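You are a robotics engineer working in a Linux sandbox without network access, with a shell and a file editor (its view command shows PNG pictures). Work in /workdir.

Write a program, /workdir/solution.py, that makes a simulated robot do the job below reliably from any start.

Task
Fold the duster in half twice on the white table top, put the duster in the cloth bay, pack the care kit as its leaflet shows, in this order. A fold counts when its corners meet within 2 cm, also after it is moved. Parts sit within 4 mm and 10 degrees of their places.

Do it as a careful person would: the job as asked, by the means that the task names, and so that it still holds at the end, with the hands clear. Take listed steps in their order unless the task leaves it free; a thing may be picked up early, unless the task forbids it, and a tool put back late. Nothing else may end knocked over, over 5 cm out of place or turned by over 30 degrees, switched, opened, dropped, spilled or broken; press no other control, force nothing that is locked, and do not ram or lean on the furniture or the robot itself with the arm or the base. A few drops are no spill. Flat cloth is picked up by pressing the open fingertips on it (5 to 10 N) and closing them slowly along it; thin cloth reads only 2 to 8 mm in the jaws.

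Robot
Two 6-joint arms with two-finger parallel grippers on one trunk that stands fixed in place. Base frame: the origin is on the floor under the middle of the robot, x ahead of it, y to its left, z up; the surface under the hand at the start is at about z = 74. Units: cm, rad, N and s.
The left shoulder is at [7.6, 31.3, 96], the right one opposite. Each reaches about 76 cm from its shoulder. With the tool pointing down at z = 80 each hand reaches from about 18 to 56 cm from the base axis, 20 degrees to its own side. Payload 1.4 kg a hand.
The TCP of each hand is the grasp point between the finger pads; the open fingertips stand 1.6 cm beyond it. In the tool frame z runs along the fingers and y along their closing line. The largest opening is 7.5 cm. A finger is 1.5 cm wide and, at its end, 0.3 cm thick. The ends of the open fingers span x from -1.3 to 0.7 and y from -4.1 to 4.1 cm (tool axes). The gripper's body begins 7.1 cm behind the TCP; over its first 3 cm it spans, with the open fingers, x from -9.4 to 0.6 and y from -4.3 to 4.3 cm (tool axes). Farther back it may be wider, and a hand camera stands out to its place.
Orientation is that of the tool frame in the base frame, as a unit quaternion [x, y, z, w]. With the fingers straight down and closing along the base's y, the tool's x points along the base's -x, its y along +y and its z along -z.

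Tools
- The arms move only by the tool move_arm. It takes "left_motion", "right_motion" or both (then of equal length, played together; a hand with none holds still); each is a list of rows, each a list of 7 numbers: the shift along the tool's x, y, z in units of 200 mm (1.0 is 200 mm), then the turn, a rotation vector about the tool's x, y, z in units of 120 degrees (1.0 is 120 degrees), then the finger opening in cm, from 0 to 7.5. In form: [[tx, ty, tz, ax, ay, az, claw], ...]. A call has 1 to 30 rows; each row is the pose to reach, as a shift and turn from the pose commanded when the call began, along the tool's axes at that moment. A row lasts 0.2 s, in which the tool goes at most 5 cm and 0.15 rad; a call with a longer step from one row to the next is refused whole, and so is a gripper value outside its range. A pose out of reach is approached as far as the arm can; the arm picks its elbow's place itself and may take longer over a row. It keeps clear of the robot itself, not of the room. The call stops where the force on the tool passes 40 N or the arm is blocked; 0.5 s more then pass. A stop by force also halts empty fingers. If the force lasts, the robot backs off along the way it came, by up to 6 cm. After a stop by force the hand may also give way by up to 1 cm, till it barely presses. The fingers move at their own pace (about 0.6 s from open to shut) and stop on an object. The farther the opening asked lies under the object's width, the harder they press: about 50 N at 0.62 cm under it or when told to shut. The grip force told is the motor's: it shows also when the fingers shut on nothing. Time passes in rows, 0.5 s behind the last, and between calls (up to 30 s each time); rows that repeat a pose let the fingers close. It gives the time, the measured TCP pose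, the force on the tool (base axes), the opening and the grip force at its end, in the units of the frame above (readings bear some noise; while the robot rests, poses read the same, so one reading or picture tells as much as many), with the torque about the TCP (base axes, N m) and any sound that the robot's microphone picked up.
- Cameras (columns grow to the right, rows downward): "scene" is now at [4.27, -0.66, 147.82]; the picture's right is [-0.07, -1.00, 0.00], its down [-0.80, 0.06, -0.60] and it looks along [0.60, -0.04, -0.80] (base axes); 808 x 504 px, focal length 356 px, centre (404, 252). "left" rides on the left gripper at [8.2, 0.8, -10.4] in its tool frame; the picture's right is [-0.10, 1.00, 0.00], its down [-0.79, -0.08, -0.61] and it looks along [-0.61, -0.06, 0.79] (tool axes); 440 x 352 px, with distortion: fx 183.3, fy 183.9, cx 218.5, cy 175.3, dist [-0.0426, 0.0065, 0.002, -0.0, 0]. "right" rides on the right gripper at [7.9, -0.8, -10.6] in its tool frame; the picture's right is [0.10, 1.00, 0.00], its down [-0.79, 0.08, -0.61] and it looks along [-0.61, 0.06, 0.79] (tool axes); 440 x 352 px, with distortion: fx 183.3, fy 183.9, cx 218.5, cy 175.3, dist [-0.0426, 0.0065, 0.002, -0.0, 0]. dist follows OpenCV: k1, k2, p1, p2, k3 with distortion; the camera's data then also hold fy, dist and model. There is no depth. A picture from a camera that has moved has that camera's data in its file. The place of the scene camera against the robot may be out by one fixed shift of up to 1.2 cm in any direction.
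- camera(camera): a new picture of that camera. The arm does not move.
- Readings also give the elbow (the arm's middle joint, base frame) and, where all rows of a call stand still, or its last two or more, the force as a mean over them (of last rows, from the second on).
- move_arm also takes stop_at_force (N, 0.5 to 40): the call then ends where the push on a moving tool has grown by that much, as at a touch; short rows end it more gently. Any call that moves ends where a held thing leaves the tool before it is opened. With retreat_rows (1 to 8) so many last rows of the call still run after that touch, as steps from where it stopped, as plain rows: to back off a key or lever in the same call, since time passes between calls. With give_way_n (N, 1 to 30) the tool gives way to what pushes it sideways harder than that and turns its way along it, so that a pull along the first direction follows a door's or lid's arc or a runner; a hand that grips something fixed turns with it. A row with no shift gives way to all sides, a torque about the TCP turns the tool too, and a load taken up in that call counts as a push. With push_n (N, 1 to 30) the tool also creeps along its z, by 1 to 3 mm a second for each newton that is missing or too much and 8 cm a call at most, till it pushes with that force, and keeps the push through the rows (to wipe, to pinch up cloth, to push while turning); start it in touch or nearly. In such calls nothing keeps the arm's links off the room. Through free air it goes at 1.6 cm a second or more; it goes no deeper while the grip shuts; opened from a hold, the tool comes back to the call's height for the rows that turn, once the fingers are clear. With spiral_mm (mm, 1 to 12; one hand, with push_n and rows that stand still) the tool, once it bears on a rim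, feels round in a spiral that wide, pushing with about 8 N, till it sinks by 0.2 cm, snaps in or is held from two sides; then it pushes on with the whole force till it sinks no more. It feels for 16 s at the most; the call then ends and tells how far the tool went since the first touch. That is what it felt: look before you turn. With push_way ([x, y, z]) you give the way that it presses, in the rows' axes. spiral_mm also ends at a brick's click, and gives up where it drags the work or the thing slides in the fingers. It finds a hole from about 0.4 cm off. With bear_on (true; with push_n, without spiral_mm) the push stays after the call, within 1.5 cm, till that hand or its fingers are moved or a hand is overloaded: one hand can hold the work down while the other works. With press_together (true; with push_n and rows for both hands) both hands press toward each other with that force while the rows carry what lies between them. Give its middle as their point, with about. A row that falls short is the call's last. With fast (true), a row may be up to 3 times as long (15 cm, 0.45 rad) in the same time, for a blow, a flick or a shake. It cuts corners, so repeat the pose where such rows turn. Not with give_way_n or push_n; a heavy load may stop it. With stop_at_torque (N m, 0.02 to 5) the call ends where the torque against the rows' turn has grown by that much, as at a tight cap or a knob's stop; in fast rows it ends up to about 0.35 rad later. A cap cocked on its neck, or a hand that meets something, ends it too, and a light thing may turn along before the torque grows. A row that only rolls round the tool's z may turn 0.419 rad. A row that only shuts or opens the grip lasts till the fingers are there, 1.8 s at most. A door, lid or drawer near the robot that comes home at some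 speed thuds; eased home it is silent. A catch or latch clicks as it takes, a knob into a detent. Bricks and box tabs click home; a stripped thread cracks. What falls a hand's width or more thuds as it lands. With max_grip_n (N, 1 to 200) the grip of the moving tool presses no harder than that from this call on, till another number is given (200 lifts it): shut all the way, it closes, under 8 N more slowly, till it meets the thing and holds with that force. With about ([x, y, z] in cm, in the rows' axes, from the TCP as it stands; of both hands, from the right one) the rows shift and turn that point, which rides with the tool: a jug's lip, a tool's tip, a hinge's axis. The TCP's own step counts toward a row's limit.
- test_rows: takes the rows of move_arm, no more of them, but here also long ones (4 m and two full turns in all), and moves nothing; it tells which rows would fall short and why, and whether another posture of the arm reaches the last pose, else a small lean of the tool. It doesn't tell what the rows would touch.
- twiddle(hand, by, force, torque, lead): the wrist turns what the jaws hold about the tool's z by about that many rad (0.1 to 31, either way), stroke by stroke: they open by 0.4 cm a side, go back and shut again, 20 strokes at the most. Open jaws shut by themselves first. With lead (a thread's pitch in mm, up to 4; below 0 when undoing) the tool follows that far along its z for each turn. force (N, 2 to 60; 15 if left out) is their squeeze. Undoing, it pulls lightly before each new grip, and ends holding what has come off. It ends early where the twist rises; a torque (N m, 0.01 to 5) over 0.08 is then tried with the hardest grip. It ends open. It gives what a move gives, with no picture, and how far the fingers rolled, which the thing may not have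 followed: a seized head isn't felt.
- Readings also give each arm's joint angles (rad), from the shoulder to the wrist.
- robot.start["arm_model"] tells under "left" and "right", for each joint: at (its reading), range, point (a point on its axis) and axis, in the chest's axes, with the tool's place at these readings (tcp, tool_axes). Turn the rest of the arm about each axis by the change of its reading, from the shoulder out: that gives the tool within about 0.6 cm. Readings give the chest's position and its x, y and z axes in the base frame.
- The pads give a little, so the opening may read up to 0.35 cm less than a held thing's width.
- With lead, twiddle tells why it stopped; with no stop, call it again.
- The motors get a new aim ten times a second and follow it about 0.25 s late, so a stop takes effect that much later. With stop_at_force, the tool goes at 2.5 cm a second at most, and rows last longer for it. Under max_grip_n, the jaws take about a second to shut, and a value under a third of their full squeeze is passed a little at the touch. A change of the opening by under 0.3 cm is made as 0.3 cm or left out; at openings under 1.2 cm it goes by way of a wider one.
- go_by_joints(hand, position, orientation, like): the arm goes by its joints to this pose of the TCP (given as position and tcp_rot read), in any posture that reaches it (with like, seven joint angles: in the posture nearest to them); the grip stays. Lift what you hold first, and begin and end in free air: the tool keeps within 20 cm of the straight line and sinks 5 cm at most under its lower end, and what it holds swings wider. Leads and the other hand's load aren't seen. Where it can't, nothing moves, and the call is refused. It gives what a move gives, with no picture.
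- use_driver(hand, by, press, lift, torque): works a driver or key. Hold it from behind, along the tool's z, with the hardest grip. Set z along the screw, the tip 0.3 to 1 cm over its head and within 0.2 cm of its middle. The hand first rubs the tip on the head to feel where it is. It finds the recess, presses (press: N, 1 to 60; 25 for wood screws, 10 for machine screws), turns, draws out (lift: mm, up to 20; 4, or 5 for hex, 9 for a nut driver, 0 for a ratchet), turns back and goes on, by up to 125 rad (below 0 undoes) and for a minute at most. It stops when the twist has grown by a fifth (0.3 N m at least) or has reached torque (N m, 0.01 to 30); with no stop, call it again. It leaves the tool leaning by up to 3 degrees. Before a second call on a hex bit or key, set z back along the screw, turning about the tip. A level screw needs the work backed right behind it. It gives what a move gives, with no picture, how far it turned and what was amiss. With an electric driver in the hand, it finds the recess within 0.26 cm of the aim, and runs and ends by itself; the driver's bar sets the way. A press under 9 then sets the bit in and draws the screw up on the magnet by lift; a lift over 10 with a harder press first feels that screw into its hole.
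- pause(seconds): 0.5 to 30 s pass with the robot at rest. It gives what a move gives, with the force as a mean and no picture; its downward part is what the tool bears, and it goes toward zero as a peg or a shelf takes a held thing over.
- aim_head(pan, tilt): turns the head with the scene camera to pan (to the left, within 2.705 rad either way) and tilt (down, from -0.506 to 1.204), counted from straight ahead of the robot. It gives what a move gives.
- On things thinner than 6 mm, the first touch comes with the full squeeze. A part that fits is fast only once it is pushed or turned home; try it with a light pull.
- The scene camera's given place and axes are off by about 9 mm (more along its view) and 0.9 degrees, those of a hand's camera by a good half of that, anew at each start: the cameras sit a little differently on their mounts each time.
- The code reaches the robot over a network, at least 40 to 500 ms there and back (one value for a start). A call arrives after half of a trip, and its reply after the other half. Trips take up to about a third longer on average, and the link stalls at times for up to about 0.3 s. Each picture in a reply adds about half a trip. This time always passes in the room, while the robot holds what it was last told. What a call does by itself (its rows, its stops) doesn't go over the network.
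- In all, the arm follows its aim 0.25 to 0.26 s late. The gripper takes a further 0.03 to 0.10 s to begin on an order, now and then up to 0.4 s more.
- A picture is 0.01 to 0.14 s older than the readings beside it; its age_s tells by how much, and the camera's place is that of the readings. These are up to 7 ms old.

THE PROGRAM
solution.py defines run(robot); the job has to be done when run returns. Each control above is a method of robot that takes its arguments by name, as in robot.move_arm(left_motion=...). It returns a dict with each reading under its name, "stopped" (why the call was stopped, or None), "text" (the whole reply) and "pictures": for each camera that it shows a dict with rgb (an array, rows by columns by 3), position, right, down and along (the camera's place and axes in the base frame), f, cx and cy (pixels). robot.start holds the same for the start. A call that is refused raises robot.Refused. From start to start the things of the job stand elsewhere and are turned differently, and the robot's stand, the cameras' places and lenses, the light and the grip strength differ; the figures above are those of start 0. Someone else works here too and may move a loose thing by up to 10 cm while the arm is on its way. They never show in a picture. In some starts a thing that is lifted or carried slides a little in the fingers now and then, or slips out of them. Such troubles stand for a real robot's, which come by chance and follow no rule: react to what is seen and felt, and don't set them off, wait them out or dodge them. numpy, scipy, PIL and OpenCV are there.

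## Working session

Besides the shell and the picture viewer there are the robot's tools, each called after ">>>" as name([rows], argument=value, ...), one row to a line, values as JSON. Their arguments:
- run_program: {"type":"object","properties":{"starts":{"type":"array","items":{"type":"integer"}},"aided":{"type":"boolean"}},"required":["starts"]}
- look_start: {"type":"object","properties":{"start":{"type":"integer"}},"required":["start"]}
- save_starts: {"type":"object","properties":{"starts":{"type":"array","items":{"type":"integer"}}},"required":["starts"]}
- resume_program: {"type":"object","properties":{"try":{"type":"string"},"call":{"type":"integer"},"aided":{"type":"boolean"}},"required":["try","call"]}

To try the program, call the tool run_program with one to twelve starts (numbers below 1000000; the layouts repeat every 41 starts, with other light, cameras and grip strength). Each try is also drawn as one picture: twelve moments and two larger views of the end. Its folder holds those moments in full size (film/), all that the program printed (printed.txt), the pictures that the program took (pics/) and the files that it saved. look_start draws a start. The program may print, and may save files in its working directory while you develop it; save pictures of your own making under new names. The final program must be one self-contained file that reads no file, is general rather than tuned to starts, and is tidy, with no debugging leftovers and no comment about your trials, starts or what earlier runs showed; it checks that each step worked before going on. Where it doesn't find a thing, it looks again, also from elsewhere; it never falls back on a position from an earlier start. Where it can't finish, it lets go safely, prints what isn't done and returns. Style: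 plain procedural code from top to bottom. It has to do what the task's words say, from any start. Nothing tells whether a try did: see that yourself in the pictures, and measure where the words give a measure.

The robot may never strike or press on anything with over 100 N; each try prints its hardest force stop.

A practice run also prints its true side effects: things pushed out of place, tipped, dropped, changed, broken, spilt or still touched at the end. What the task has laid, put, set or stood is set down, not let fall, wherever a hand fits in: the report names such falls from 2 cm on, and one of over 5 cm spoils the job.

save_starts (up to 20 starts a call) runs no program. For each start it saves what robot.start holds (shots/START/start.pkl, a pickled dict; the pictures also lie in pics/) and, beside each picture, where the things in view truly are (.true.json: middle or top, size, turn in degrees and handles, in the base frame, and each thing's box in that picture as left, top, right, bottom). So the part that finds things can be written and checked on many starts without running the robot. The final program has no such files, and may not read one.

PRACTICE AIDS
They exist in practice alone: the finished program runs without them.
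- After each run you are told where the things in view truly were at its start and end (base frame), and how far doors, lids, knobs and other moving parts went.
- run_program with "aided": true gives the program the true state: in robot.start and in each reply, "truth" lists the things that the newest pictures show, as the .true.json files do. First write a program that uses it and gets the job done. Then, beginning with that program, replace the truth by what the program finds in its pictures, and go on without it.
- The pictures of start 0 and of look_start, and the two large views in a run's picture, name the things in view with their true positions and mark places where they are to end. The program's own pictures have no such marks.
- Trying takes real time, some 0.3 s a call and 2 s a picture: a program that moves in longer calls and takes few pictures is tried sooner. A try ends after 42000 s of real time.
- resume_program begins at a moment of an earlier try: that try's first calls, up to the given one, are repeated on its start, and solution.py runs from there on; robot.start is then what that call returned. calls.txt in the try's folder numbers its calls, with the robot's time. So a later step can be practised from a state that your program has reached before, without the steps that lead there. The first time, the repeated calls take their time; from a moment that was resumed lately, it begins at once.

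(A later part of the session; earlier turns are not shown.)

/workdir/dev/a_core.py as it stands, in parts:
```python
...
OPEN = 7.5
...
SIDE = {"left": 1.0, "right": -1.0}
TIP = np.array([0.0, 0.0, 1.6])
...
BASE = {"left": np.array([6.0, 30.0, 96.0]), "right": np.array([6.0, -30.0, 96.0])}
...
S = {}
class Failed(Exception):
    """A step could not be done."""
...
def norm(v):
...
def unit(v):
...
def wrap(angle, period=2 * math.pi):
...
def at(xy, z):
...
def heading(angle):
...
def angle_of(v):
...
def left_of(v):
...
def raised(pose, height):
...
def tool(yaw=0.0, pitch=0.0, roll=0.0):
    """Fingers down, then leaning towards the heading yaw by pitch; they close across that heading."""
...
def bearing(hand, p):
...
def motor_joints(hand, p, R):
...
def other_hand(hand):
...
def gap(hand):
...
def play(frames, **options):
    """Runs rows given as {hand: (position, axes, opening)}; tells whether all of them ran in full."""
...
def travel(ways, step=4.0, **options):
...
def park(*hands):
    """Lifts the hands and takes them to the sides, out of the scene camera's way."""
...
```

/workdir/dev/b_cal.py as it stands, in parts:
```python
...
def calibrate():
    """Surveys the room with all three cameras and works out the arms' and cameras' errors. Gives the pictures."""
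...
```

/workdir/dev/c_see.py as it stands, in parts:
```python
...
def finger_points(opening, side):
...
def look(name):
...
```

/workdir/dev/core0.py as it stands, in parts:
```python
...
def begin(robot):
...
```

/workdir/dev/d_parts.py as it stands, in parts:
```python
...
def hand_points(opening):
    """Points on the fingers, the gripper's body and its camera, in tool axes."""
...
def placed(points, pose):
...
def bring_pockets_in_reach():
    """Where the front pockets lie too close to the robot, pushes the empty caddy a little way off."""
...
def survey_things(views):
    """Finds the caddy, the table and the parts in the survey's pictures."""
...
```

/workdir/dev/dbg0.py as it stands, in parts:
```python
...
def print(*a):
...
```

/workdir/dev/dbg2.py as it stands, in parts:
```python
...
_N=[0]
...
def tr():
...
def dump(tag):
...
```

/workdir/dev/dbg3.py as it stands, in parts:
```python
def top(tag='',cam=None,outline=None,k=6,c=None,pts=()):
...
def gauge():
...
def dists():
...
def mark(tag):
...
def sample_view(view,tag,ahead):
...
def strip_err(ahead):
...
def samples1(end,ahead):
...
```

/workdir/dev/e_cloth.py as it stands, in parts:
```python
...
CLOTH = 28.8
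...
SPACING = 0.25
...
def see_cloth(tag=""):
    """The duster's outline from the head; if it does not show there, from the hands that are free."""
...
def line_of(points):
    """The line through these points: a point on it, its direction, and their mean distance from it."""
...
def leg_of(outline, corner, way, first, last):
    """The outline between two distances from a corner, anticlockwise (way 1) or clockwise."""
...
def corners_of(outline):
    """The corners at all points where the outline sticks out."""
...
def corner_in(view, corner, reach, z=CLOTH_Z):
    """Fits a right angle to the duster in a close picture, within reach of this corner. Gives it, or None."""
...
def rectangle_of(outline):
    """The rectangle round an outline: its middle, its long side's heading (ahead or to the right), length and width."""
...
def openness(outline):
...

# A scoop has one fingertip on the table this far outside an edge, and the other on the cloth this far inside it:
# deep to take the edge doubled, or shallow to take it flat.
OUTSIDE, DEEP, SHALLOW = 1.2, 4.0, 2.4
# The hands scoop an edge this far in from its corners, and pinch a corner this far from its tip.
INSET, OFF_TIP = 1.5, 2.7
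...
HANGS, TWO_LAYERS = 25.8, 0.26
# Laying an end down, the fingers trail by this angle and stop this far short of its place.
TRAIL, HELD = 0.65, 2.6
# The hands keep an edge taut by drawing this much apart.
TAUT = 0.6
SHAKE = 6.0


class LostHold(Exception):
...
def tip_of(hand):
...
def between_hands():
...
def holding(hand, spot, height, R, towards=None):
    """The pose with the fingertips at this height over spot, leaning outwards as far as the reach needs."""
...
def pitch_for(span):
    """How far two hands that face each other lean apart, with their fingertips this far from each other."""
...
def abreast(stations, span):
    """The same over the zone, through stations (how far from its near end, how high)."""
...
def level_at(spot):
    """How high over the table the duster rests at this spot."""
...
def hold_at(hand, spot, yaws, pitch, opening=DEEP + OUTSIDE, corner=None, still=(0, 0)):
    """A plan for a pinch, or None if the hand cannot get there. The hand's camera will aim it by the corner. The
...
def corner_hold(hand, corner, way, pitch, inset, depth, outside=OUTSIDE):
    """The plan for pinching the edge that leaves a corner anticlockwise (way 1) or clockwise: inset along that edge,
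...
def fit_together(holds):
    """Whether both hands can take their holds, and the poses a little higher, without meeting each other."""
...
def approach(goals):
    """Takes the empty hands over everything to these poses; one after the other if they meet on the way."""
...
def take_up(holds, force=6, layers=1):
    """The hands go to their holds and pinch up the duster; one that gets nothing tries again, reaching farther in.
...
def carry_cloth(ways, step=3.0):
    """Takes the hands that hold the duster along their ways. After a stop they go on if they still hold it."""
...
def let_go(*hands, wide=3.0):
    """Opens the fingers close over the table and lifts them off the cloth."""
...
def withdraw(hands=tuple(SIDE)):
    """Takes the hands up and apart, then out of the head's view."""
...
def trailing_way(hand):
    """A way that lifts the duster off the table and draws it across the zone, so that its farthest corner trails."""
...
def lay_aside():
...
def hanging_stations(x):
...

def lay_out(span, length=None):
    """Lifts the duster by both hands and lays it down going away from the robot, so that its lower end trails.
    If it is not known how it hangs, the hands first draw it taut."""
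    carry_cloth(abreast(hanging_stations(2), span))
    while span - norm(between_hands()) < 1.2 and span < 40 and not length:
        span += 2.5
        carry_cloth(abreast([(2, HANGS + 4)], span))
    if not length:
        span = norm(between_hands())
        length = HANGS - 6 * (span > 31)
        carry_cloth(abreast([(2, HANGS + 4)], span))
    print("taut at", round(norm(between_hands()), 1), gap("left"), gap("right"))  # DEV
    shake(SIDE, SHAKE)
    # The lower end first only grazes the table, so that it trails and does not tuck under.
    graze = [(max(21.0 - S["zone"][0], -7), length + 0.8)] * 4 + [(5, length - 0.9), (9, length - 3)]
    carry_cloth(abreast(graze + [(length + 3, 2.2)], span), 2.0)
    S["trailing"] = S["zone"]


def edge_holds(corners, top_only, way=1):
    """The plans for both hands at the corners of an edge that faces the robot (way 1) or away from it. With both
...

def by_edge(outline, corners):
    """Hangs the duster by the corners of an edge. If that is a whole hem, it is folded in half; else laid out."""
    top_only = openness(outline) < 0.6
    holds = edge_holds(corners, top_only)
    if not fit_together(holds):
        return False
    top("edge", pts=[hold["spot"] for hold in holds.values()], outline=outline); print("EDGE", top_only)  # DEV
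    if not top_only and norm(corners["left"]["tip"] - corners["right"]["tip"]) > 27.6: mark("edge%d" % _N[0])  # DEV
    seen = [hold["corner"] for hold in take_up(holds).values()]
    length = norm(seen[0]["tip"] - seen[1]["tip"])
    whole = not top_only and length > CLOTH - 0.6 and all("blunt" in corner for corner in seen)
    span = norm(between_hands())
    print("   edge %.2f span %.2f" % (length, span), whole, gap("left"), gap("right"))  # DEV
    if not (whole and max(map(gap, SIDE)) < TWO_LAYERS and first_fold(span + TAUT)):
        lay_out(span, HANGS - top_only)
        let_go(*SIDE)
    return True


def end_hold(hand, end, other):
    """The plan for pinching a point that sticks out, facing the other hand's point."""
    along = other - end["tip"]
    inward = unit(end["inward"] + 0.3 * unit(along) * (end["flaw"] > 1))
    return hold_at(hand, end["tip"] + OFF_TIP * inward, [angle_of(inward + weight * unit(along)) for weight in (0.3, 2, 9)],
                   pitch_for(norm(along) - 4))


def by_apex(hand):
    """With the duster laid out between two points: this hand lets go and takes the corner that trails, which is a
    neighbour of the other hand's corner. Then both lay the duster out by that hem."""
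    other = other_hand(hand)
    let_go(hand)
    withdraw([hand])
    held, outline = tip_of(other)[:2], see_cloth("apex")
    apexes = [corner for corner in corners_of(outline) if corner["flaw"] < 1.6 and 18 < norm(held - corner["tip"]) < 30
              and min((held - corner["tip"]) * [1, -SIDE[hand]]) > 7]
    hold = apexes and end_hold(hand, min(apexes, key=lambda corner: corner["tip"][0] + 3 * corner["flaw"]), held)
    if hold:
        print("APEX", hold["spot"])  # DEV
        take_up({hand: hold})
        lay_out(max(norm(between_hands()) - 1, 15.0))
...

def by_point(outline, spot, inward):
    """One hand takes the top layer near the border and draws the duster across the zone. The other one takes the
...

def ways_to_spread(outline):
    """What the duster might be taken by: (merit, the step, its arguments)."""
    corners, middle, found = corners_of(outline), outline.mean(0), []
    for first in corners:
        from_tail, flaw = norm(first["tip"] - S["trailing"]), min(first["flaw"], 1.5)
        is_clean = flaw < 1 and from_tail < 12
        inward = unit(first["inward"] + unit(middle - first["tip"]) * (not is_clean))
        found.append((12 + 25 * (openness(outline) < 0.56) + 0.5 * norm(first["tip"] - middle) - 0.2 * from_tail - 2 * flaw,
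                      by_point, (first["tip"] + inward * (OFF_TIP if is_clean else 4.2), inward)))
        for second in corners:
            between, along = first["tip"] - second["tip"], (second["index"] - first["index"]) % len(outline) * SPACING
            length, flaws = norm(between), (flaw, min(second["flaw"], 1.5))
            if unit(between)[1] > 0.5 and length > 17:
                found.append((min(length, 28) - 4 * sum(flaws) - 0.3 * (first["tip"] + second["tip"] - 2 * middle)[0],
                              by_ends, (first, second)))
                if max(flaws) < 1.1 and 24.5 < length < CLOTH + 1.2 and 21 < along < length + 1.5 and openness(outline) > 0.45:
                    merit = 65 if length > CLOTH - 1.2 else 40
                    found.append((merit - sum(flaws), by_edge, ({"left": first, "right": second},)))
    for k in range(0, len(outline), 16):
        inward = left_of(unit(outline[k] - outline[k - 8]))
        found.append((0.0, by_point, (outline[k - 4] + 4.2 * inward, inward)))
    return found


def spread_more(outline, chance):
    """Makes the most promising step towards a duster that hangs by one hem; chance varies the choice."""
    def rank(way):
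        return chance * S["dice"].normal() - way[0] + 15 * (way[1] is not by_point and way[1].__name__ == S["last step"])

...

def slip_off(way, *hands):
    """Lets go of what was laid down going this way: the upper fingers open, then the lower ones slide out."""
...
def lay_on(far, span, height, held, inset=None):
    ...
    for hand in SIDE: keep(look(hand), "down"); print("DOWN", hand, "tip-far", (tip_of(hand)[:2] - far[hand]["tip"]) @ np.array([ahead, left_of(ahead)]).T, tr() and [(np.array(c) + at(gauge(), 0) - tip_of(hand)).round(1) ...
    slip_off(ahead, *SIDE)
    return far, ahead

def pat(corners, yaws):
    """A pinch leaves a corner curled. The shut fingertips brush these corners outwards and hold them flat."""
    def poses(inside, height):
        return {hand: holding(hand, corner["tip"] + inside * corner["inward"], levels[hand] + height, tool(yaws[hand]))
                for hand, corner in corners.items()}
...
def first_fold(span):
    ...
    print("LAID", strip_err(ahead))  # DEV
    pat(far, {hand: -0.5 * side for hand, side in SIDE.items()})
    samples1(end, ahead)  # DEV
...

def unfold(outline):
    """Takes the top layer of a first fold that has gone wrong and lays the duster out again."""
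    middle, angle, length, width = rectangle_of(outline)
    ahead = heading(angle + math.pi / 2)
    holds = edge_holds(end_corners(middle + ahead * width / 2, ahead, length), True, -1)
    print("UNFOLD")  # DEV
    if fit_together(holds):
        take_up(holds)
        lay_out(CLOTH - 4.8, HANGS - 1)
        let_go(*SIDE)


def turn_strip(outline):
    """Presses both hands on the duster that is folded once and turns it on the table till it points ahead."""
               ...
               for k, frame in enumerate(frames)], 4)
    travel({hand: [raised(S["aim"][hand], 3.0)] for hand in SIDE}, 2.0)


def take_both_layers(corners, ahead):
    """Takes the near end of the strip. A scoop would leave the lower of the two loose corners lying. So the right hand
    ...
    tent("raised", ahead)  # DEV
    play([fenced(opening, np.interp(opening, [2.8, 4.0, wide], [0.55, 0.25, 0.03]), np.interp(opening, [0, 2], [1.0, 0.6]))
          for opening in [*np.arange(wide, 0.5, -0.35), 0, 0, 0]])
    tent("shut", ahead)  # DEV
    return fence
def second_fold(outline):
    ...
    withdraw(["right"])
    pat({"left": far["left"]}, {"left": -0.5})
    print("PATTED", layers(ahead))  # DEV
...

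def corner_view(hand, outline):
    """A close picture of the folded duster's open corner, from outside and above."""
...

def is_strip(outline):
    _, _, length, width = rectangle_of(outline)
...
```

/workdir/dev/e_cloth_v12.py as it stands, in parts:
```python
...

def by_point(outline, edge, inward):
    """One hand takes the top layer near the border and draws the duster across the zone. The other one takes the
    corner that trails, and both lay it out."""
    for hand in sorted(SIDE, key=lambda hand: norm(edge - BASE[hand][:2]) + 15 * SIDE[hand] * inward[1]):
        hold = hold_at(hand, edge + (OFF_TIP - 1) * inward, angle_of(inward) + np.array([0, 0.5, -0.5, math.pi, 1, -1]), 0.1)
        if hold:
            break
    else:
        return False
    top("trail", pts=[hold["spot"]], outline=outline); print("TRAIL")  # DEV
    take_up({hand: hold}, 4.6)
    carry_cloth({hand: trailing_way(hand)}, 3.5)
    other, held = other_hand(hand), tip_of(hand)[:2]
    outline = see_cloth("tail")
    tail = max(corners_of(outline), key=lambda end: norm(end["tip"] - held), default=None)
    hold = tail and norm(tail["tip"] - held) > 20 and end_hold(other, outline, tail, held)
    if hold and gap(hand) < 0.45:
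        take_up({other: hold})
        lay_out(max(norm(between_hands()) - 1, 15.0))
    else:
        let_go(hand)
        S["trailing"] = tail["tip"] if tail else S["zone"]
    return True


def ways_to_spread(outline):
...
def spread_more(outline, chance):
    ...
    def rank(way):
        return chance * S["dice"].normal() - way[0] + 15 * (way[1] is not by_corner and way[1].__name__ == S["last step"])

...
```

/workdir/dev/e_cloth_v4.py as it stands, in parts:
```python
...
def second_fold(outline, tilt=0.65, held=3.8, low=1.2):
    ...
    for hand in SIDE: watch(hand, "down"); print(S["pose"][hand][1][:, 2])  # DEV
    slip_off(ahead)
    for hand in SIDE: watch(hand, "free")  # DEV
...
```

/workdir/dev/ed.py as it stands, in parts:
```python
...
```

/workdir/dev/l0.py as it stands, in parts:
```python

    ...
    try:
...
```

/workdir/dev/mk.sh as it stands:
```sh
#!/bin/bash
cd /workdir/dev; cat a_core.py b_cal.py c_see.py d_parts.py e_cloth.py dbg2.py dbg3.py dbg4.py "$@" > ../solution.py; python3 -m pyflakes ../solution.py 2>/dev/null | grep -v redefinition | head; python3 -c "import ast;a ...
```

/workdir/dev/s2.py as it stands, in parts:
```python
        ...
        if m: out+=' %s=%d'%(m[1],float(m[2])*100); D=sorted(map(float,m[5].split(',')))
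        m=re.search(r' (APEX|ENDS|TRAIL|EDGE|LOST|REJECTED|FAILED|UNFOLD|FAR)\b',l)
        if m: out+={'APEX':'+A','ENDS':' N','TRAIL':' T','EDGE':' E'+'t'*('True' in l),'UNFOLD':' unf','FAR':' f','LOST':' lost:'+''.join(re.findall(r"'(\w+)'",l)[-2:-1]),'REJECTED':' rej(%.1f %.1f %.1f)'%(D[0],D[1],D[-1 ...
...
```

```bash
cd /workdir/dev; cat > /tmp/e.py <<'E'
from ed import *
F='e_cloth.py'
sub(F,'''# A scoop has one fingertip on the table this far outside an edge, and the other on the cloth this far inside it:
# deep to take the edge doubled, or shallow to take it flat.
OUTSIDE, DEEP, SHALLOW = 1.2, 4.0, 2.4''','''# A scoop has one fingertip on the table this far outside an edge, and the other on the cloth this far inside it.
OUTSIDE, DEEP = 1.2, 4.0''')
sub(F,'TRAIL, HELD = 0.65, 2.6','TRAIL, HELD = 0.65, 2.3')
sub(F,'SHAKE = 6.0\n','')
func(F,'shake','')
func(F,'lay_out','''
def lay_out(span, length=None):
    """Lifts the duster by both hands and lays it down going away from the robot, so that its lower end trails.
    If it is not known how long it hangs, the hands first draw it taut."""
    first, last = (max(21.0 - S["zone"][0], -7), (1.5, 1.6)) if length else (-4.0, (3, 2.2))
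    carry_cloth(abreast(hanging_stations(first), span))
    while span - norm(between_hands()) < 1.2 and span < 40 and not length:
        span += 2.5
        carry_cloth(abreast([(first, HANGS + 4)], span))
    if not length:
        span = norm(between_hands())
        length = HANGS - 6 * (span > 31)
    print("taut at", round(norm(between_hands()), 1), gap("left"), gap("right"))  # DEV
    # The lower end first only grazes the table, so that it trails and does not tuck under.
    graze = [(first, length + 0.8)] * 4 + [(5, length - 0.9), (9, length - 3)]
    carry_cloth(abreast(graze + [(length + last[0], last[1])], span), 2.0)
    S["trailing"] = S["zone"]
''')
func(F,'edge_holds','''
def edge_hold(hand, corner, way, pitch, top_only):
    """The plan for taking an edge at its corner. With both fingertips on the cloth it takes only the top layer."""
    return corner_hold(hand, corner, way, pitch, *((INSET + 0.6, 5.7, -0.5) if top_only else (INSET, DEEP)))
''')
func(F,'by_edge','''
def by_edge(outline, corners):
    """Hangs the duster by the corners of an edge that faces the robot. If it lay open, it is then folded in half;
    else it is laid out again."""
    top_only, pitch = openness(outline) < 0.6, pitch_for(norm(corners["left"]["tip"] - corners["right"]["tip"]) - 2 * INSET)
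    holds = {hand: edge_hold(hand, corner, SIDE[hand], pitch, top_only) for hand, corner in corners.items()}
    if not fit_together(holds):
        return False
    top("edge", pts=[hold["spot"] for hold in holds.values()], outline=outline); print("EDGE", top_only)  # DEV
    if openness(outline) > 0.84: mark("edge%d" % _N[0])  # DEV
    seen = [hold["corner"] for hold in take_up(holds).values()]
    length, span = norm(seen[0]["tip"] - seen[1]["tip"]), norm(between_hands())
    whole = openness(outline) > 0.84 and length > CLOTH - 0.6 and not any(corner.get("blunt", True) for corner in seen)
    print("   edge %.2f span %.2f" % (length, span), whole, gap("left"), gap("right"))  # DEV
    if not (whole and max(map(gap, SIDE)) < TWO_LAYERS and first_fold(span + TAUT)):
        lay_out(span, HANGS - top_only)
        smooth_far_hem()
    return True


def smooth_far_hem():
    """Lets go of the hem by which the duster was laid out, and pats its corners flat."""
    held = (tip_of("left") + tip_of("right"))[:2] / 2
    slip_off(heading(0), min(5.0, S["table"][0] + 9 - held[0]))
    far = {hand: corner_in(look(hand), corner, 2.0) for hand, corner in end_corners(held + [HELD, 0], heading(0), CLOTH).items()}
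    print("SMOOTH", tr())  # DEV
    if any(far.values()):
        pat({hand: corner for hand, corner in far.items() if corner})


def turn_out(near, far, holds, mirrored):
    """The near hand takes a corner, the other one the edge beside it. They hang the duster and lay it out sideways,
    so that the corner's other edge comes to face the robot."""
    take_up(holds)
    side, span = SIDE[near], np.clip(norm(between_hands()), 17.0, 19.5)
    across, out = heading(-0.44 * side), heading(1.13 * side)
    inner = np.array([max(30.0, S["zone"][0] + 3), max(-10.0, S["table"][1] - 7) if near == "left" else 10.0])
    start, way = (inner - out * 2, out) if mirrored else (inner + out * (HANGS + 3), -out)

    def ways(stations):
        return {near: [holding(near, spot, height, tool(angle_of(across), 0.3)) for spot, height in stations],
                far: [holding(far, spot + span * across, max(height, 3.5), tool(bearing(far, spot + span * across)))
                      for spot, height in stations]}

    carry_cloth({hand: [raised(S["aim"][hand], 8.0)] for hand in SIDE})
    carry_cloth(ways([(start + 8 * way + [2, 0], HANGS + 6), (start, HANGS + 6)]))
    stations = ((0, HANGS + 1.5), (2, HANGS - 1), (HANGS + 1, 3.5), (HANGS + 4, 0.8))
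    carry_cloth(ways([(start + way * gone, height) for gone, height in stations]))
    let_go(*SIDE, wide=5.0)
    S["trailing"] = start


def by_corner(outline, corner, way):
    """Takes a square corner and the straight edge that leaves it this way round."""
    leg = leg_of(outline, corner, way, 0, 26)
    near, far = sorted(SIDE, key=lambda hand: SIDE[hand] * (leg[81] - corner["tip"])[1])
    at_corner = edge_hold(near, corner, way, 0.3, openness(outline) < 0.6)
    for k in (81, 89, 73, 95) if at_corner else ():
        spot = leg[k] + 3.0 * way * left_of(unit(leg[k + 8] - leg[k - 8]))
        holds = {near: at_corner, far: hold_at(far, spot, bearing(far, spot) + np.array([0, 0.5, -0.5, 1, -1]), 0.0)}
        if fit_together(holds):
            top("turn", pts=[hold["spot"] for hold in holds.values()], outline=outline); print("TURN", near, way)  # DEV
            turn_out(near, far, holds, way != SIDE[near])
            return True
    return False
''')
func(F,'end_hold','''
def end_hold(hand, end, other):
    """The plan for pinching a point that sticks out, facing the other hand's point."""
    along = other - end["tip"]
    inward = unit(end["inward"] + 0.3 * unit(along))
    return hold_at(hand, end["tip"] + OFF_TIP * inward, [angle_of(inward + weight * unit(along)) for weight in (0.5, 2, 9)],
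                   pitch_for(norm(along) - 4))
''')
func(F,'by_apex','')
func(F,'by_point','''
def by_point(outline, edge, inward):
    """One hand takes the top layer near the border and draws the duster across the zone. The other one takes the
    corner that trails, and both lay it out."""
    for hand in sorted(SIDE, key=lambda hand: norm(edge - BASE[hand][:2]) + 15 * SIDE[hand] * inward[1]):
        hold = hold_at(hand, edge + 4.2 * inward, angle_of(inward) + np.array([0, 0.5, -0.5, math.pi, 1, -1]), 0.1, 4.6)
        if hold:
            break
    else:
        return False
    top("trail", pts=[hold["spot"]], outline=outline); print("TRAIL")  # DEV
    take_up({hand: hold})
    carry_cloth({hand: trailing_way(hand)}, 3.5)
    other, held = other_hand(hand), tip_of(hand)[:2]
    tail = max(corners_of(see_cloth("tail")), key=lambda end: norm(end["tip"] - held), default=None)
    hold = tail and norm(tail["tip"] - held) > 18 and end_hold(other, tail, held)
    if hold and gap(hand) < 0.45:
        take_up({other: hold})
        lay_out(max(norm(between_hands()) - 1, 15.0))
        let_go(*SIDE)
    else:
        let_go(hand)
        S["trailing"] = tail["tip"] if tail else S["zone"]
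    return True
''')
func(F,'ways_to_spread','''
def ways_to_spread(outline):
    """What the duster might be taken by: (merit, the step, its arguments)."""
    corners, middle, is_open, found = corners_of(outline), outline.mean(0), openness(outline) > 0.33, []
    for first in corners:
        from_tail, flaw = norm(first["tip"] - S["trailing"]), min(first["flaw"], 1.5)
        found.append((8 + 25 * (not is_open) + 0.5 * norm(first["tip"] - middle) - 0.2 * from_tail - 2 * flaw, by_point,
                      (first["tip"], unit(first["inward"] + unit(middle - first["tip"])))))
        for way in (1, -1):
            rough = line_of(leg_of(outline, first, way, 1, 21))[2]
            if flaw < 1 and rough < 0.55 and is_open:
                found.append((39 - 8 * flaw - 0.3 * from_tail - 10 * rough, by_corner, (first, way)))
        for second in corners:
            between, along = first["tip"] - second["tip"], (second["index"] - first["index"]) % len(outline) * SPACING
            length, flaws = norm(between), (flaw, min(second["flaw"], 1.5))
            if unit(between)[1] > 0.5 and length > 17:
                found.append((min(length, 28) - 4 * sum(flaws) - 0.3 * (first["tip"] + second["tip"] - 2 * middle)[0],
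                              by_ends, (first, second)))
                if max(flaws) < 1.1 and 24.5 < length < CLOTH + 1.4 and 21 < along < length + 1.5 and openness(outline) > 0.45:
                    merit = 65 if length > CLOTH - 1.2 else 40
                    found.append((merit - sum(flaws), by_edge, ({"left": first, "right": second},)))
    for k in range(0, len(outline), 16):
        found.append((0.0, by_point, (outline[k - 4], left_of(unit(outline[k] - outline[k - 8])))))
    return found
''')
sub(F,'way[1] is not by_point and','way[1] is not by_corner and')
func(F,'slip_off','''
def slip_off(way, reach=5.0):
    """Lets go of what was laid down going this way: the upper fingers open, then the lower ones slide out."""
    start, frames = {hand: S["aim"][hand] for hand in SIDE}, []
    steps = [(opening, 0, 0) for opening in (0.7, 1.4, 2.0, 2.0)] + [(2.0, ahead, 0) for ahead in np.arange(0.7, reach, 0.7)]
    for opening, ahead, up in steps + [(2.0, reach + 0.3, 1.0), (2.0, reach + 0.3, 3.5)]:
        frames.append({})
        for hand, (p, R) in start.items():
            tip = placed(TIP, (p, R)) + R[:, 1] * np.sign(R[:2, 1] @ -way) * opening / 2 + at(way * ahead, up)
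            frames[-1][hand] = (*holding(hand, tip[:2], tip[2] - S["felt table"][hand], R), opening)
    play(frames)
''')
sub(F,'slip_off(ahead, *SIDE)','slip_off(ahead)')
sub(F,'def pat(corners, yaws):','def pat(corners):')
sub(F,'tool(yaws[hand]))','tool(-0.5 * SIDE[hand]))')
sub(F,'pat(far, {hand: -0.5 * side for hand, side in SIDE.items()})','pat(far)')
sub(F,'pat({"left": far["left"]}, {"left": -0.5})','pat({"left": far["left"]})')
func(F,'unfold','''
def unfold(outline):
    """Takes the top layer of a first fold that has gone wrong and lays the duster out again."""
    middle, angle, length, width = rectangle_of(outline)
    ahead = heading(angle - math.pi / 2)
    holds = {hand: corner_hold(hand, corner, -SIDE[hand], pitch_for(length - 5), 2.5, 6.6, -2.0)
             for hand, corner in end_corners(middle + ahead * width / 2, ahead, length).items()}
    print("UNFOLD")  # DEV
    if fit_together(holds):
        take_up(holds)
        lay_out(norm(between_hands()), HANGS - 2.2)
        smooth_far_hem()
''')
func(F,'corner_view','''
def corner_views(corners):
    """Close pictures of these corners, from outside and from so low down that the edges of the layers show."""
    poses = {}
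    for hand, corner in corners.items():
        spot = corner["tip"] + 6.5 * corner["inward"]
        yaw = bearing(hand, spot) + np.clip(wrap(angle_of(corner["inward"]) - bearing(hand, spot)), -1.7, 1.7)
        poses[hand] = holding(hand, spot, 2.4 + 8 * level_at(spot), tool(yaw, 0.62 - 0.5 * level_at(spot)))
        S["grip"][hand] = OPEN
    if all(norm(pose[0] - S["aim"][hand][0]) < 12 for hand, pose in poses.items()):
        travel({hand: [raised(pose, 1.5), pose, pose] for hand, pose in poses.items()})
    else:
        approach(poses)
    return {hand: look(hand) for hand in corners}
''')
E
PYTHONPATH=. python3 /tmp/e.py; grep -n "def rectangle_of" -A6 e_cloth.py; grep -n "UNFOLD" -A6 ../runs/163_start5/log.txt | cut -c1-200
```

```text
117:def rectangle_of(outline):
118-    """The rectangle round an outline: its middle, its long side's heading (ahead or to the right), length and width."""
119-    middle, sizes, angle = cv2.minAreaRect(np.float32(outline))
120-    angle = wrap(math.radians(angle + 90 * (sizes[1] > sizes[0])) + math.pi / 4, math.pi) - math.pi / 4
121-    return np.array(middle), angle, max(sizes), min(sizes)
122-
123-
168: 551.3 UNFOLD
169- 558.3 corner left 0.82 [44.88 13.62] [ 0.2 -0.3] -0.03 (2, array([-0.1, -0.3])) 
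170- 558.3 corner right 0.77 [ 44.88 -16.12] [-0.1  0.6] 0.03 (1, array([-0. , -0.1])) 
171- 563.9    bear left -1.00 6.9 [-0.07  0.05]
172- 563.9    bear right 1.00 5.3 [ 0.03 -0.21]
173- 565.2    bear left -0.77 7.0 [-0.02  0.18]
174- 565.2    bear right 0.99 7.0 [-0.01 -0.22]
```

```bash
cd /workdir/dev; sed -i 's|    ahead = heading(angle - math.pi / 2)\r\?$|    ahead = heading(angle + math.pi / 2)|' e_cloth.py; grep -n "ahead = heading" e_cloth.py; sed -n '/HALF/,/PATTED/p' ../runs/163_start8/log.txt | cut -c1-250 | head -70; cat w4.py
```

```text
691:    ahead = heading(angle + math.pi / 2)
755:    ahead = heading(angle)
 544.2 HALF (-1.3 0.3 0.7) (-1.4 -0.1 0.1)
 560.4    PLAY stopped in row 1 (left hand): the arm was blocked (arm near the other arm); the commanded pose is now the measured one []
 567.6 top 55 loop ([[60.6, 2.7, 74.2], [60.8, 4.2, 74.1], [33.1, 9.0, 74.8], [32.3, 7.7, 74.8]], 0.51, 75.9) area 407 [1.5, 28.1, 1.5, 28.7, 28.2, 28.7]
 567.6 is_strip 14.77957820892334 29.9368896484375 0.9203525487490299
 567.6 TURNED (1.4 -0.6 0.0) (-1.5 -0.1 0.1)
 568.9 MARK turned55
 575.3 corner right 0.79 [29.49 -5.7 ] [0.  0.6] -0.05 (3, array([ 2.7, 12.9])) 
 579.6    bear right -0.99 8.6 [ 0.06 -0.19]
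 580.8    bear right 0.85 8.7 [-0.04 -0.12]
 582.0    bear right 0.50 7.9 [-0.03 -0.12]
 583.1    bear right 0.18 9.6 [-0.02 -0.14]
 588.0    pinch right [31.12 -4.25] open 5.2 down [-0.02 -0.14 -0.26] got [ 2.07 -0.17 -0.23] gap 0.2 (3, [-2.9, 10.9, -2.0])
 594.5 corner left 0.74 [30.87  8.04] [-1.  -1.9] 0.06 (2, array([0.4, 0.3])) 
 597.0 TENT crease top/bottom [[-1.4, -0.8, 0.3], [-1.2, -2.1, 0.1]] tipz 0.78 K [3.4 9.4 2.4] F 0.5 5.79 0.2 far [59.4  4.3 74.1]
 599.3 TENTRAISED (0.1 -1.4 0.1) (-26.8 -2.9 3.6) (-27.8 -2.5 2.6) max 28.1
 599.3 TENT raised top/bottom [[1.2, -2.0, 3.8], [0.1, -2.4, 2.7]] tipz 0.78 K [8.7 6.5 5.6] F 0.5 5.79 0.2 far [59.4  4.3 74.1]
 602.1    PLAY stopped in row 11 (left hand): the force on the tool passed its limit at 48 N (the readings are from after the stop); the commanded pose is now the measured one []
 602.1 TENT shut top/bottom [[-0.4, 0.4, 3.7], [-0.6, -1.1, 2.5]] tipz 1.06 K [8.9 6.6 5.6] F 0.6 2.62 0.2 far [59.   4.7 74.1]
 604.0 TENT up top/bottom [[3.4, 3.4, 7.3], [-0.1, -0.5, 8.2]] tipz 6.99 K [ 0.2 12.   7. ] F -0.1 0.13 0.2 far [57.4  5.2 74.1]
 608.4 HANG2 (-0.1 -2.3 0.1) (3.0 -5.8 19.7) (-1.8 2.4 26.0) max 26.4
 614.2 corner left 0.56 [43.    5.89] [ 0.9 -4.5] 0.03 (1, array([0.5, 0.8])) 
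 614.2 corner right 0.64 [43.   -8.89] [ 0.6 -3.7] -0.03 (3, array([-8.6,  8. ])) 
 614.2 far (-1.1 -1.8 0.1) (-9.4 -6.8 0.4) (-10.5 2.9 7.3) max 13.1
 616.9 corner left 0.64 [43.9   1.39] [0.2 0.2] 0.00 (1, array([0.3, 0.6])) 
 616.9 corner right 0.78 [ 43.6  -12.59] [0.6 0.2] 0.00 (3, array([-9.8,  5.6])) 
 618.8 DOWN left tip-far [-3.35 -0.58] [[2.6, -0.8, -1.2], [3.6, 1.2, -1.3], [0.7, 0.4, 0.8]]
 618.8 DOWN right tip-far [-3.38  1.38] [[-5.0, 3.5, -1.6]]
 622.2 RELEASED (-0.9 -2.4 0.1) (-8.7 -10.0 0.1) (-2.1 -2.1 0.2) max 13.2
 634.4    pat levels {'left': np.float64(0.43295373316010455)} [[1.1, -0.4, 3.8]]
 638.6 corner left 0.56 [44.1   1.59] [0.5 0.7] 0.06 (1, array([0.1, 0.1])) 
 645.1 PATTED (-0.8 -2.4 0.1) (-8.6 -10.0 0.1) (-2.2 -1.8 0.2) max 13.2

B = dict(depth=4.2, inset=1.4, lean=0.55, rise=0.4, K=(4.5, 6.0, 7.0, 0.4, 0.85, 0.0), crease=(0.62, 1.5, 4.0, 1.2))
VARIANTS = [B, dict(B, crease=(0.38, 1.2, 4.0, 1.2), K=(5.5, 7.0, 5.5, 0.6, 0.45, 0.2)),
    dict(B, crease=(0.1, 0.7, 4.2, 1.2), K=(5.5, 6.5, 5.5, 0.6, 0.55, 0.2), repitch=[(0, .6, .1, 0), (0, .6, .1, 1.4), (0, .6, .1, 1.4), (1.3, .7, .62, 1.4), (1.3, .7, .62, 0), (1.3, .7, .62, 0), (1.3, 1.5, .62, 0)])]
def run(robot):
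    resume(robot, '159_start14', 'moved'); resync('left', 'right')
    S['P'] = VARIANTS[variant() % len(VARIANTS)]; print(S['P']); S['share'] = 0.5
    middle, angle, length, width = rectangle_of(S['outline'])
    ahead = heading(angle); set_layers(ahead); print('START', layers(ahead))
    try:
        pin = take_both_layers(end_corners(middle - ahead * length / 2, -ahead, width), ahead)
        carry_cloth(facing(pin - left_of(ahead) * 6, ahead, 12, [(-2, 7)]), 1.5)
        tent("up", ahead)
    except LostHold:
        print('LOST')
```

```bash
cd /workdir/dev; ./mk.sh m0.py l0.py; cat > /tmp/t.py <<'E'
from mock import *
M=load('163_start8','turned55'); S=M.S; M.print=lambda *a:None
play=M.play
def p2(frames,**k):
    if len(frames)>15 and list(frames[0])==['left'] and frames[0]['left'][2]>5 and frames[-1]['left'][2]==0:
        for f in frames:
            p,R,o=f['left']; P=M.placed(M.hand_points(o),(p,R)); n=2*len(M.finger_points(o,1))
            Q=M.placed(M.hand_points(0),S['aim']['right'])
            print('%.1f'%o,'fingers %.2f body %.2f rail %.2f cam %.2f'%tuple(q[:,2].min()-74 for q in (P[:n],P[n:n+40],P[n+40:n+68],P[n+68:])),'minx %.1f'%P[:,0].min(),'other %.1f'%M.cKDTree(Q).query(P)[0].min(), M.motor_joints('left',p,R).round(2))
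    return play(frames,**k)
M.play=p2
M.second_fold(outline_of(M,np.array([46,-1]),-0.18,29.9,14.7)); print(S['felt table'])
E
PYTHONPATH=.:$PYTHONPATH python3 /tmp/t.py; grep -n "def finger_points" -A10 *.py | head -14; grep -n "60[012]\." ../runs/163_start8/calls.txt | cut -c1-400
```

```text
5.8 fingers 0.10 body 7.41 rail 7.20 cam 3.99 minx 25.2 other 5.7 [-0.59  0.48  2.27  0.03 -0.49  1.05]
5.5 fingers 0.08 body 7.49 rail 6.98 cam 3.95 minx 24.9 other 5.9 [-0.59  0.46  2.31 -0.03 -0.47  1.05]
5.1 fingers 0.07 body 7.53 rail 6.73 cam 3.88 minx 24.7 other 6.1 [-0.6   0.44  2.35 -0.09 -0.45  1.05]
4.8 fingers 0.06 body 7.56 rail 6.46 cam 3.79 minx 24.4 other 6.3 [-0.61  0.43  2.38 -0.15 -0.44  1.05]
4.4 fingers 0.05 body 7.51 rail 6.16 cam 3.69 minx 24.2 other 6.5 [-0.62  0.42  2.41 -0.21 -0.42  1.05]
4.1 fingers 0.04 body 7.35 rail 5.83 cam 3.56 minx 24.0 other 6.8 [-0.62  0.41  2.45 -0.28 -0.4   1.05]
3.7 fingers 0.03 body 7.02 rail 5.20 cam 3.31 minx 23.5 other 7.4 [-0.64  0.41  2.51 -0.41 -0.36  1.06]
3.4 fingers 0.02 body 6.60 rail 4.45 cam 3.00 minx 22.5 other 7.7 [-0.66  0.42  2.58 -0.56 -0.32  1.07]
3.0 fingers 0.01 body 6.10 rail 3.65 cam 2.64 minx 21.4 other 8.1 [-0.68  0.44  2.64 -0.72 -0.27  1.08]
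2.7 fingers 0.01 body 5.74 rail 3.14 cam 2.37 minx 20.9 other 8.4 [-0.69  0.47  2.67 -0.81 -0.25  1.09]
2.3 fingers 0.01 body 5.65 rail 3.04 cam 2.28 minx 21.0 other 8.4 [-0.69  0.48  2.66 -0.81 -0.25  1.09]
2.0 fingers 0.02 body 5.57 rail 2.96 cam 2.20 minx 21.2 other 8.4 [-0.68  0.48  2.66 -0.81 -0.25  1.09]
1.6 fingers 0.09 body 5.55 rail 2.94 cam 2.18 minx 21.3 other 8.3 [-0.68  0.49  2.65 -0.81 -0.25  1.09]
1.3 fingers 0.16 body 5.53 rail 2.92 cam 2.16 minx 21.5 other 8.2 [-0.68  0.49  2.65 -0.81 -0.26  1.1 ]
0.9 fingers 0.23 body 5.51 rail 2.90 cam 2.14 minx 21.6 other 8.1 [-0.67  0.49  2.64 -0.8  -0.26  1.1 ]
0.6 fingers 0.30 body 5.49 rail 2.88 cam 2.12 minx 21.8 other 8.1 [-0.67  0.49  2.64 -0.8  -0.26  1.1 ]
0.0 fingers 0.41 body 5.45 rail 2.85 cam 2.08 minx 22.0 other 8.0 [-0.66  0.5   2.63 -0.8  -0.26  1.11]
0.0 fingers 0.41 body 5.45 rail 2.85 cam 2.08 minx 22.0 other 8.0 [-0.66  0.5   2.63 -0.8  -0.26  1.11]
0.0 fingers 0.41 body 5.45 rail 2.85 cam 2.08 minx 22.0 other 8.0 [-0.66  0.5   2.63 -0.8  -0.26  1.11]
{'left': np.float64(73.89912078825269), 'right': np.float64(74.10837931494291)}
c_see.py:109:def finger_points(opening, side):
c_see.py-110-    return np.array([[x, side * (opening / 2 + y), z] for z, back, thick in FINGER
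c_see.py-111-                     for x in np.linspace(0.7, back, 4) for y in (0, thick)])
c_see.py-112-
c_see.py-113-
c_see.py-114-# ---------------------------------------------------------------- seeing things
c_see.py-115-
c_see.py-116-def studied(cam):
c_see.py-117-    """Adds to a picture what the searches need: what the robot itself hides, its colours and its edges."""
c_see.py-118-    rgb = cam["rgb"]
c_see.py-119-    pixels = np.dstack(np.meshgrid(np.arange(1.5, rgb.shape[1], 4), np.arange(1.5, rgb.shape[0], 4)))
391:391 602.1 s move_arm
392:392 602.2 s camera
```

```bash
cd /workdir/dev; cat > /tmp/e.py <<'E'
from ed import *
F='e_cloth.py'
sub(F,'''    play([fenced(opening, np.interp(opening, [2.8, 4.0, wide], [0.55, 0.25, 0.03]), np.interp(opening, [0, 2], [1.0, 0.6]))
          for opening in [*np.arange(wide, 0.5, -0.35), 0, 0, 0]])
''','''    if not any(play([fenced(opening, np.interp(opening, [2.6, 4.0, wide], [0.55, 0.26, 0.03]), np.interp(opening, [0, 2], [1.0, 0.62]))
                     for opening in [*np.arange(gap("left"), 0.5, -0.25), 0, 0, 0]]) for _ in range(3)):
        raise LostHold
''')
sub(F,'''    travel({hand: [raised(S["aim"][hand], 3.0)] for hand in SIDE}, 2.0)


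def take_both''','''    travel({hand: [(S["aim"][hand][0] + [0, side, 3.0], S["aim"][hand][1])] for hand, side in SIDE.items()}, 2.0)


def take_both''')
sub(F,'''    pat(far)
    samples1(end, ahead)  # DEV
''','''    pat(far)
    S["askew"] = not layers_meet(far)
''')
sub(F,'''def is_strip(''','''def layers_meet(corners):
    return True


def open_corner(outline):
    middle, diagonal = diagonal_of(outline)
    return {"tip": middle + diagonal, "inward": -unit(diagonal)}


def is_strip(''')
E
PYTHONPATH=. python3 /tmp/e.py
cat > f_run.py <<'E'


# ---------------------------------------------------------------- the job

CLOTH_STEPS = 90


def start_again(outline):
    """Forgets the folds that have gone wrong, and notes a place where the duster has a free corner."""
    middle, angle, length, width = rectangle_of(outline)
    print("REJECTED", S["folds"], dists())  # DEV
    if S["folds"] == 1:
        S["trailing"] = middle + left_of(heading(angle)) * width / 2 - heading(angle) * length / 2
    else:
        S["trailing"] = open_corner(outline)["tip"]
    was_strip = S["folds"] == 1 and abs(angle) > 1.1 and length > 27 and width < 18
    S.update(folds=0, chance=0.0)
    if was_strip:
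        unfold(outline)


def work_on_duster(outline, losses):
    """Makes the next step with the duster as it lies. Tells whether it lies folded in the bay."""
    folds, (middle, angle, _, _) = S["folds"] * (losses < 4), rectangle_of(outline)
    if folds == 3 and is_in_bay(outline) and is_square(outline) and layers_meet({"right": open_corner(outline)}):
        return True
    if folds == 2 and is_square(outline) and layers_meet({"left": open_corner(outline)}):
        withdraw(["left"])
        stow(outline)
    elif folds == 1 and is_strip(outline) and not S["askew"]:
        (turn_strip if abs(angle) > 0.2 or middle[0] < 44 else second_fold)(outline)
    elif S["folds"]:
        start_again(outline)
    else:
        S["chance"] += 0.5
        spread_more(outline, S["chance"] + 4 * losses)
    return False


def fold_and_stow():
    """Works on the duster, looking at it before each step, till it lies folded in the bay."""
    losses = 0
    for _ in range(CLOTH_STEPS):
        try:
            withdraw()
            outline = see_cloth("loop")
            note_duster(outline)
            each_round(outline)  # DEV
            if work_on_duster(outline, losses):
                return
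            losses = 0
        except LostHold:
            lost()  # DEV
            lay_aside()
            losses += 1
    raise Failed("the duster does not lie folded in the cloth bay")
E
cat > l1.py <<'E'

class Enough(Exception): pass

def lost():
    import traceback, sys
    print('LOST', gap('left'), gap('right'), [f.name for f in traceback.extract_tb(sys.exc_info()[2])][1:])

def each_round(outline):
    pickle.dump((outline, tr(), gauge()), open('o%03d.pkl' % _N[0], 'wb'))
    _, angle, _, _ = rectangle_of(outline)
    if S['last']['time'] > S['limit'] + 250 * (S['folds'] > 0): raise Enough
    if S['folds'] == 1 and abs(angle) <= 0.2: print('TURNED', strip_err(heading(angle + math.pi / 2))); mark('turned%d' % _N[0])
    if S['folds'] == 2: mark('packet%d' % _N[0]); print('PACKET')
    if S['folds'] == 3: mark('bay%d' % _N[0]); print('INBAY', is_in_bay(outline))

def layers_meet(corners):
    views = corner_views(corners); S['far'] = corners
    if S['folds'] == 1: S.pop('layers', None)
    for hand in corners: sample_view(views[hand], 'chk%d%s' % (S['folds'], hand), heading(S.get('open corner', 0) - math.pi / 4))
    if not tr(): return False
    if S['folds'] == 1:
        print('FOLDED', strip_err(heading(0))); return sorted(dists())[1] <= 2.0
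    return max(dists()) <= (3.0 if S['folds'] == 2 else 2.0)

def run(robot):
    begin(robot)
    survey_things(calibrate())
    choose_zone(); park('left', 'right'); print('zone', S['zone'], S['table'])
    S.update({'dice': np.random.default_rng(0), 'folds': 0, 'chance': 0.0, 'last step': '', 'trailing': S['zone']})
    try:
        note_duster(see_cloth('start'))
        bring_pockets_in_reach(); park('left', 'right')
        clear_zone()
        S['limit'] = S['last']['time'] + 480
        while True:
            fold_and_stow(); print('SUCCESS'); withdraw(); start_again(see_cloth('again'))
    except (Failed, Enough) as e:
        print('FAILED', e)
E
cat > /tmp/e.py <<'E'
from ed import *
sub('s2.py','(APEX|ENDS','(TURN|APEX|ENDS'); sub('s2.py',"{'APEX'","{'TURN':' U','APEX'")
E
PYTHONPATH=. python3 /tmp/e.py; sed -i 's/e_cloth.py dbg2/e_cloth.py f_run.py dbg2/' mk.sh; ./mk.sh l1.py
cat > t14.py <<'E'
from mock import *
M=load('128_start14','half'); S=M.S; M.print=lambda *a:None
M.top=lambda *a,**k:None; M.mark=lambda t:None
S.update({'dice': np.random.default_rng(0), 'folds': 0, 'chance': 0.0, 'last step': '', 'trailing': S['zone']})
z=S['zone']; M.tr=lambda:([[0,0,74],[1,0,74],[0,1,74],[0,0,74.2]],1,1)
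def step(*a):
    M.withdraw(); t=S['robot'].t; r=M.work_on_duster(outline_of(M,*a),0); print(a[1:],r,S['last step'],S['folds'],round(S['robot'].t-t))
M.see_cloth=lambda tag='':outline_of(M,z+[12,0],1.4,30,10)
step(z+[14,0],1.5,20,10)
step(z+[18,0],0.8,22,22)
step(z+[12,0],1.57,29,20)
step(z+[16,0],1.57,29,28.8)
step(np.array([36,0.5]),1.57,29,14.5)
step(z+[21,1],0,29,14.5)
step(np.array([36,0.5]),0,14.6,14.5)
step(M.placed(np.array([M.BAY_X,0,0]),S['caddy'])[:2],0,14.6,14.5)
S['folds']=1; S['askew']=True
step(np.array([36,0.5]),1.57,29,14.5)
E
PYTHONPATH=.:$PYTHONPATH python3 t14.py 2>&1 | cut -c1-200 | tail -40
```

```text
(1.5, 20, 10) False by_point 0 57
(0.8, 22, 22) False by_corner 0 28
(1.57, 29, 20) False by_edge 0 45
(1.57, 29, 28.8) False by_edge 1 57
(1.57, 29, 14.5) False by_edge 1 17
(0, 29, 14.5) False by_edge 2 77
(0, 14.6, 14.5) False by_edge 3 50
(0, 14.6, 14.5) True by_edge 3 3
(1.57, 29, 14.5) False by_edge 0 45
```

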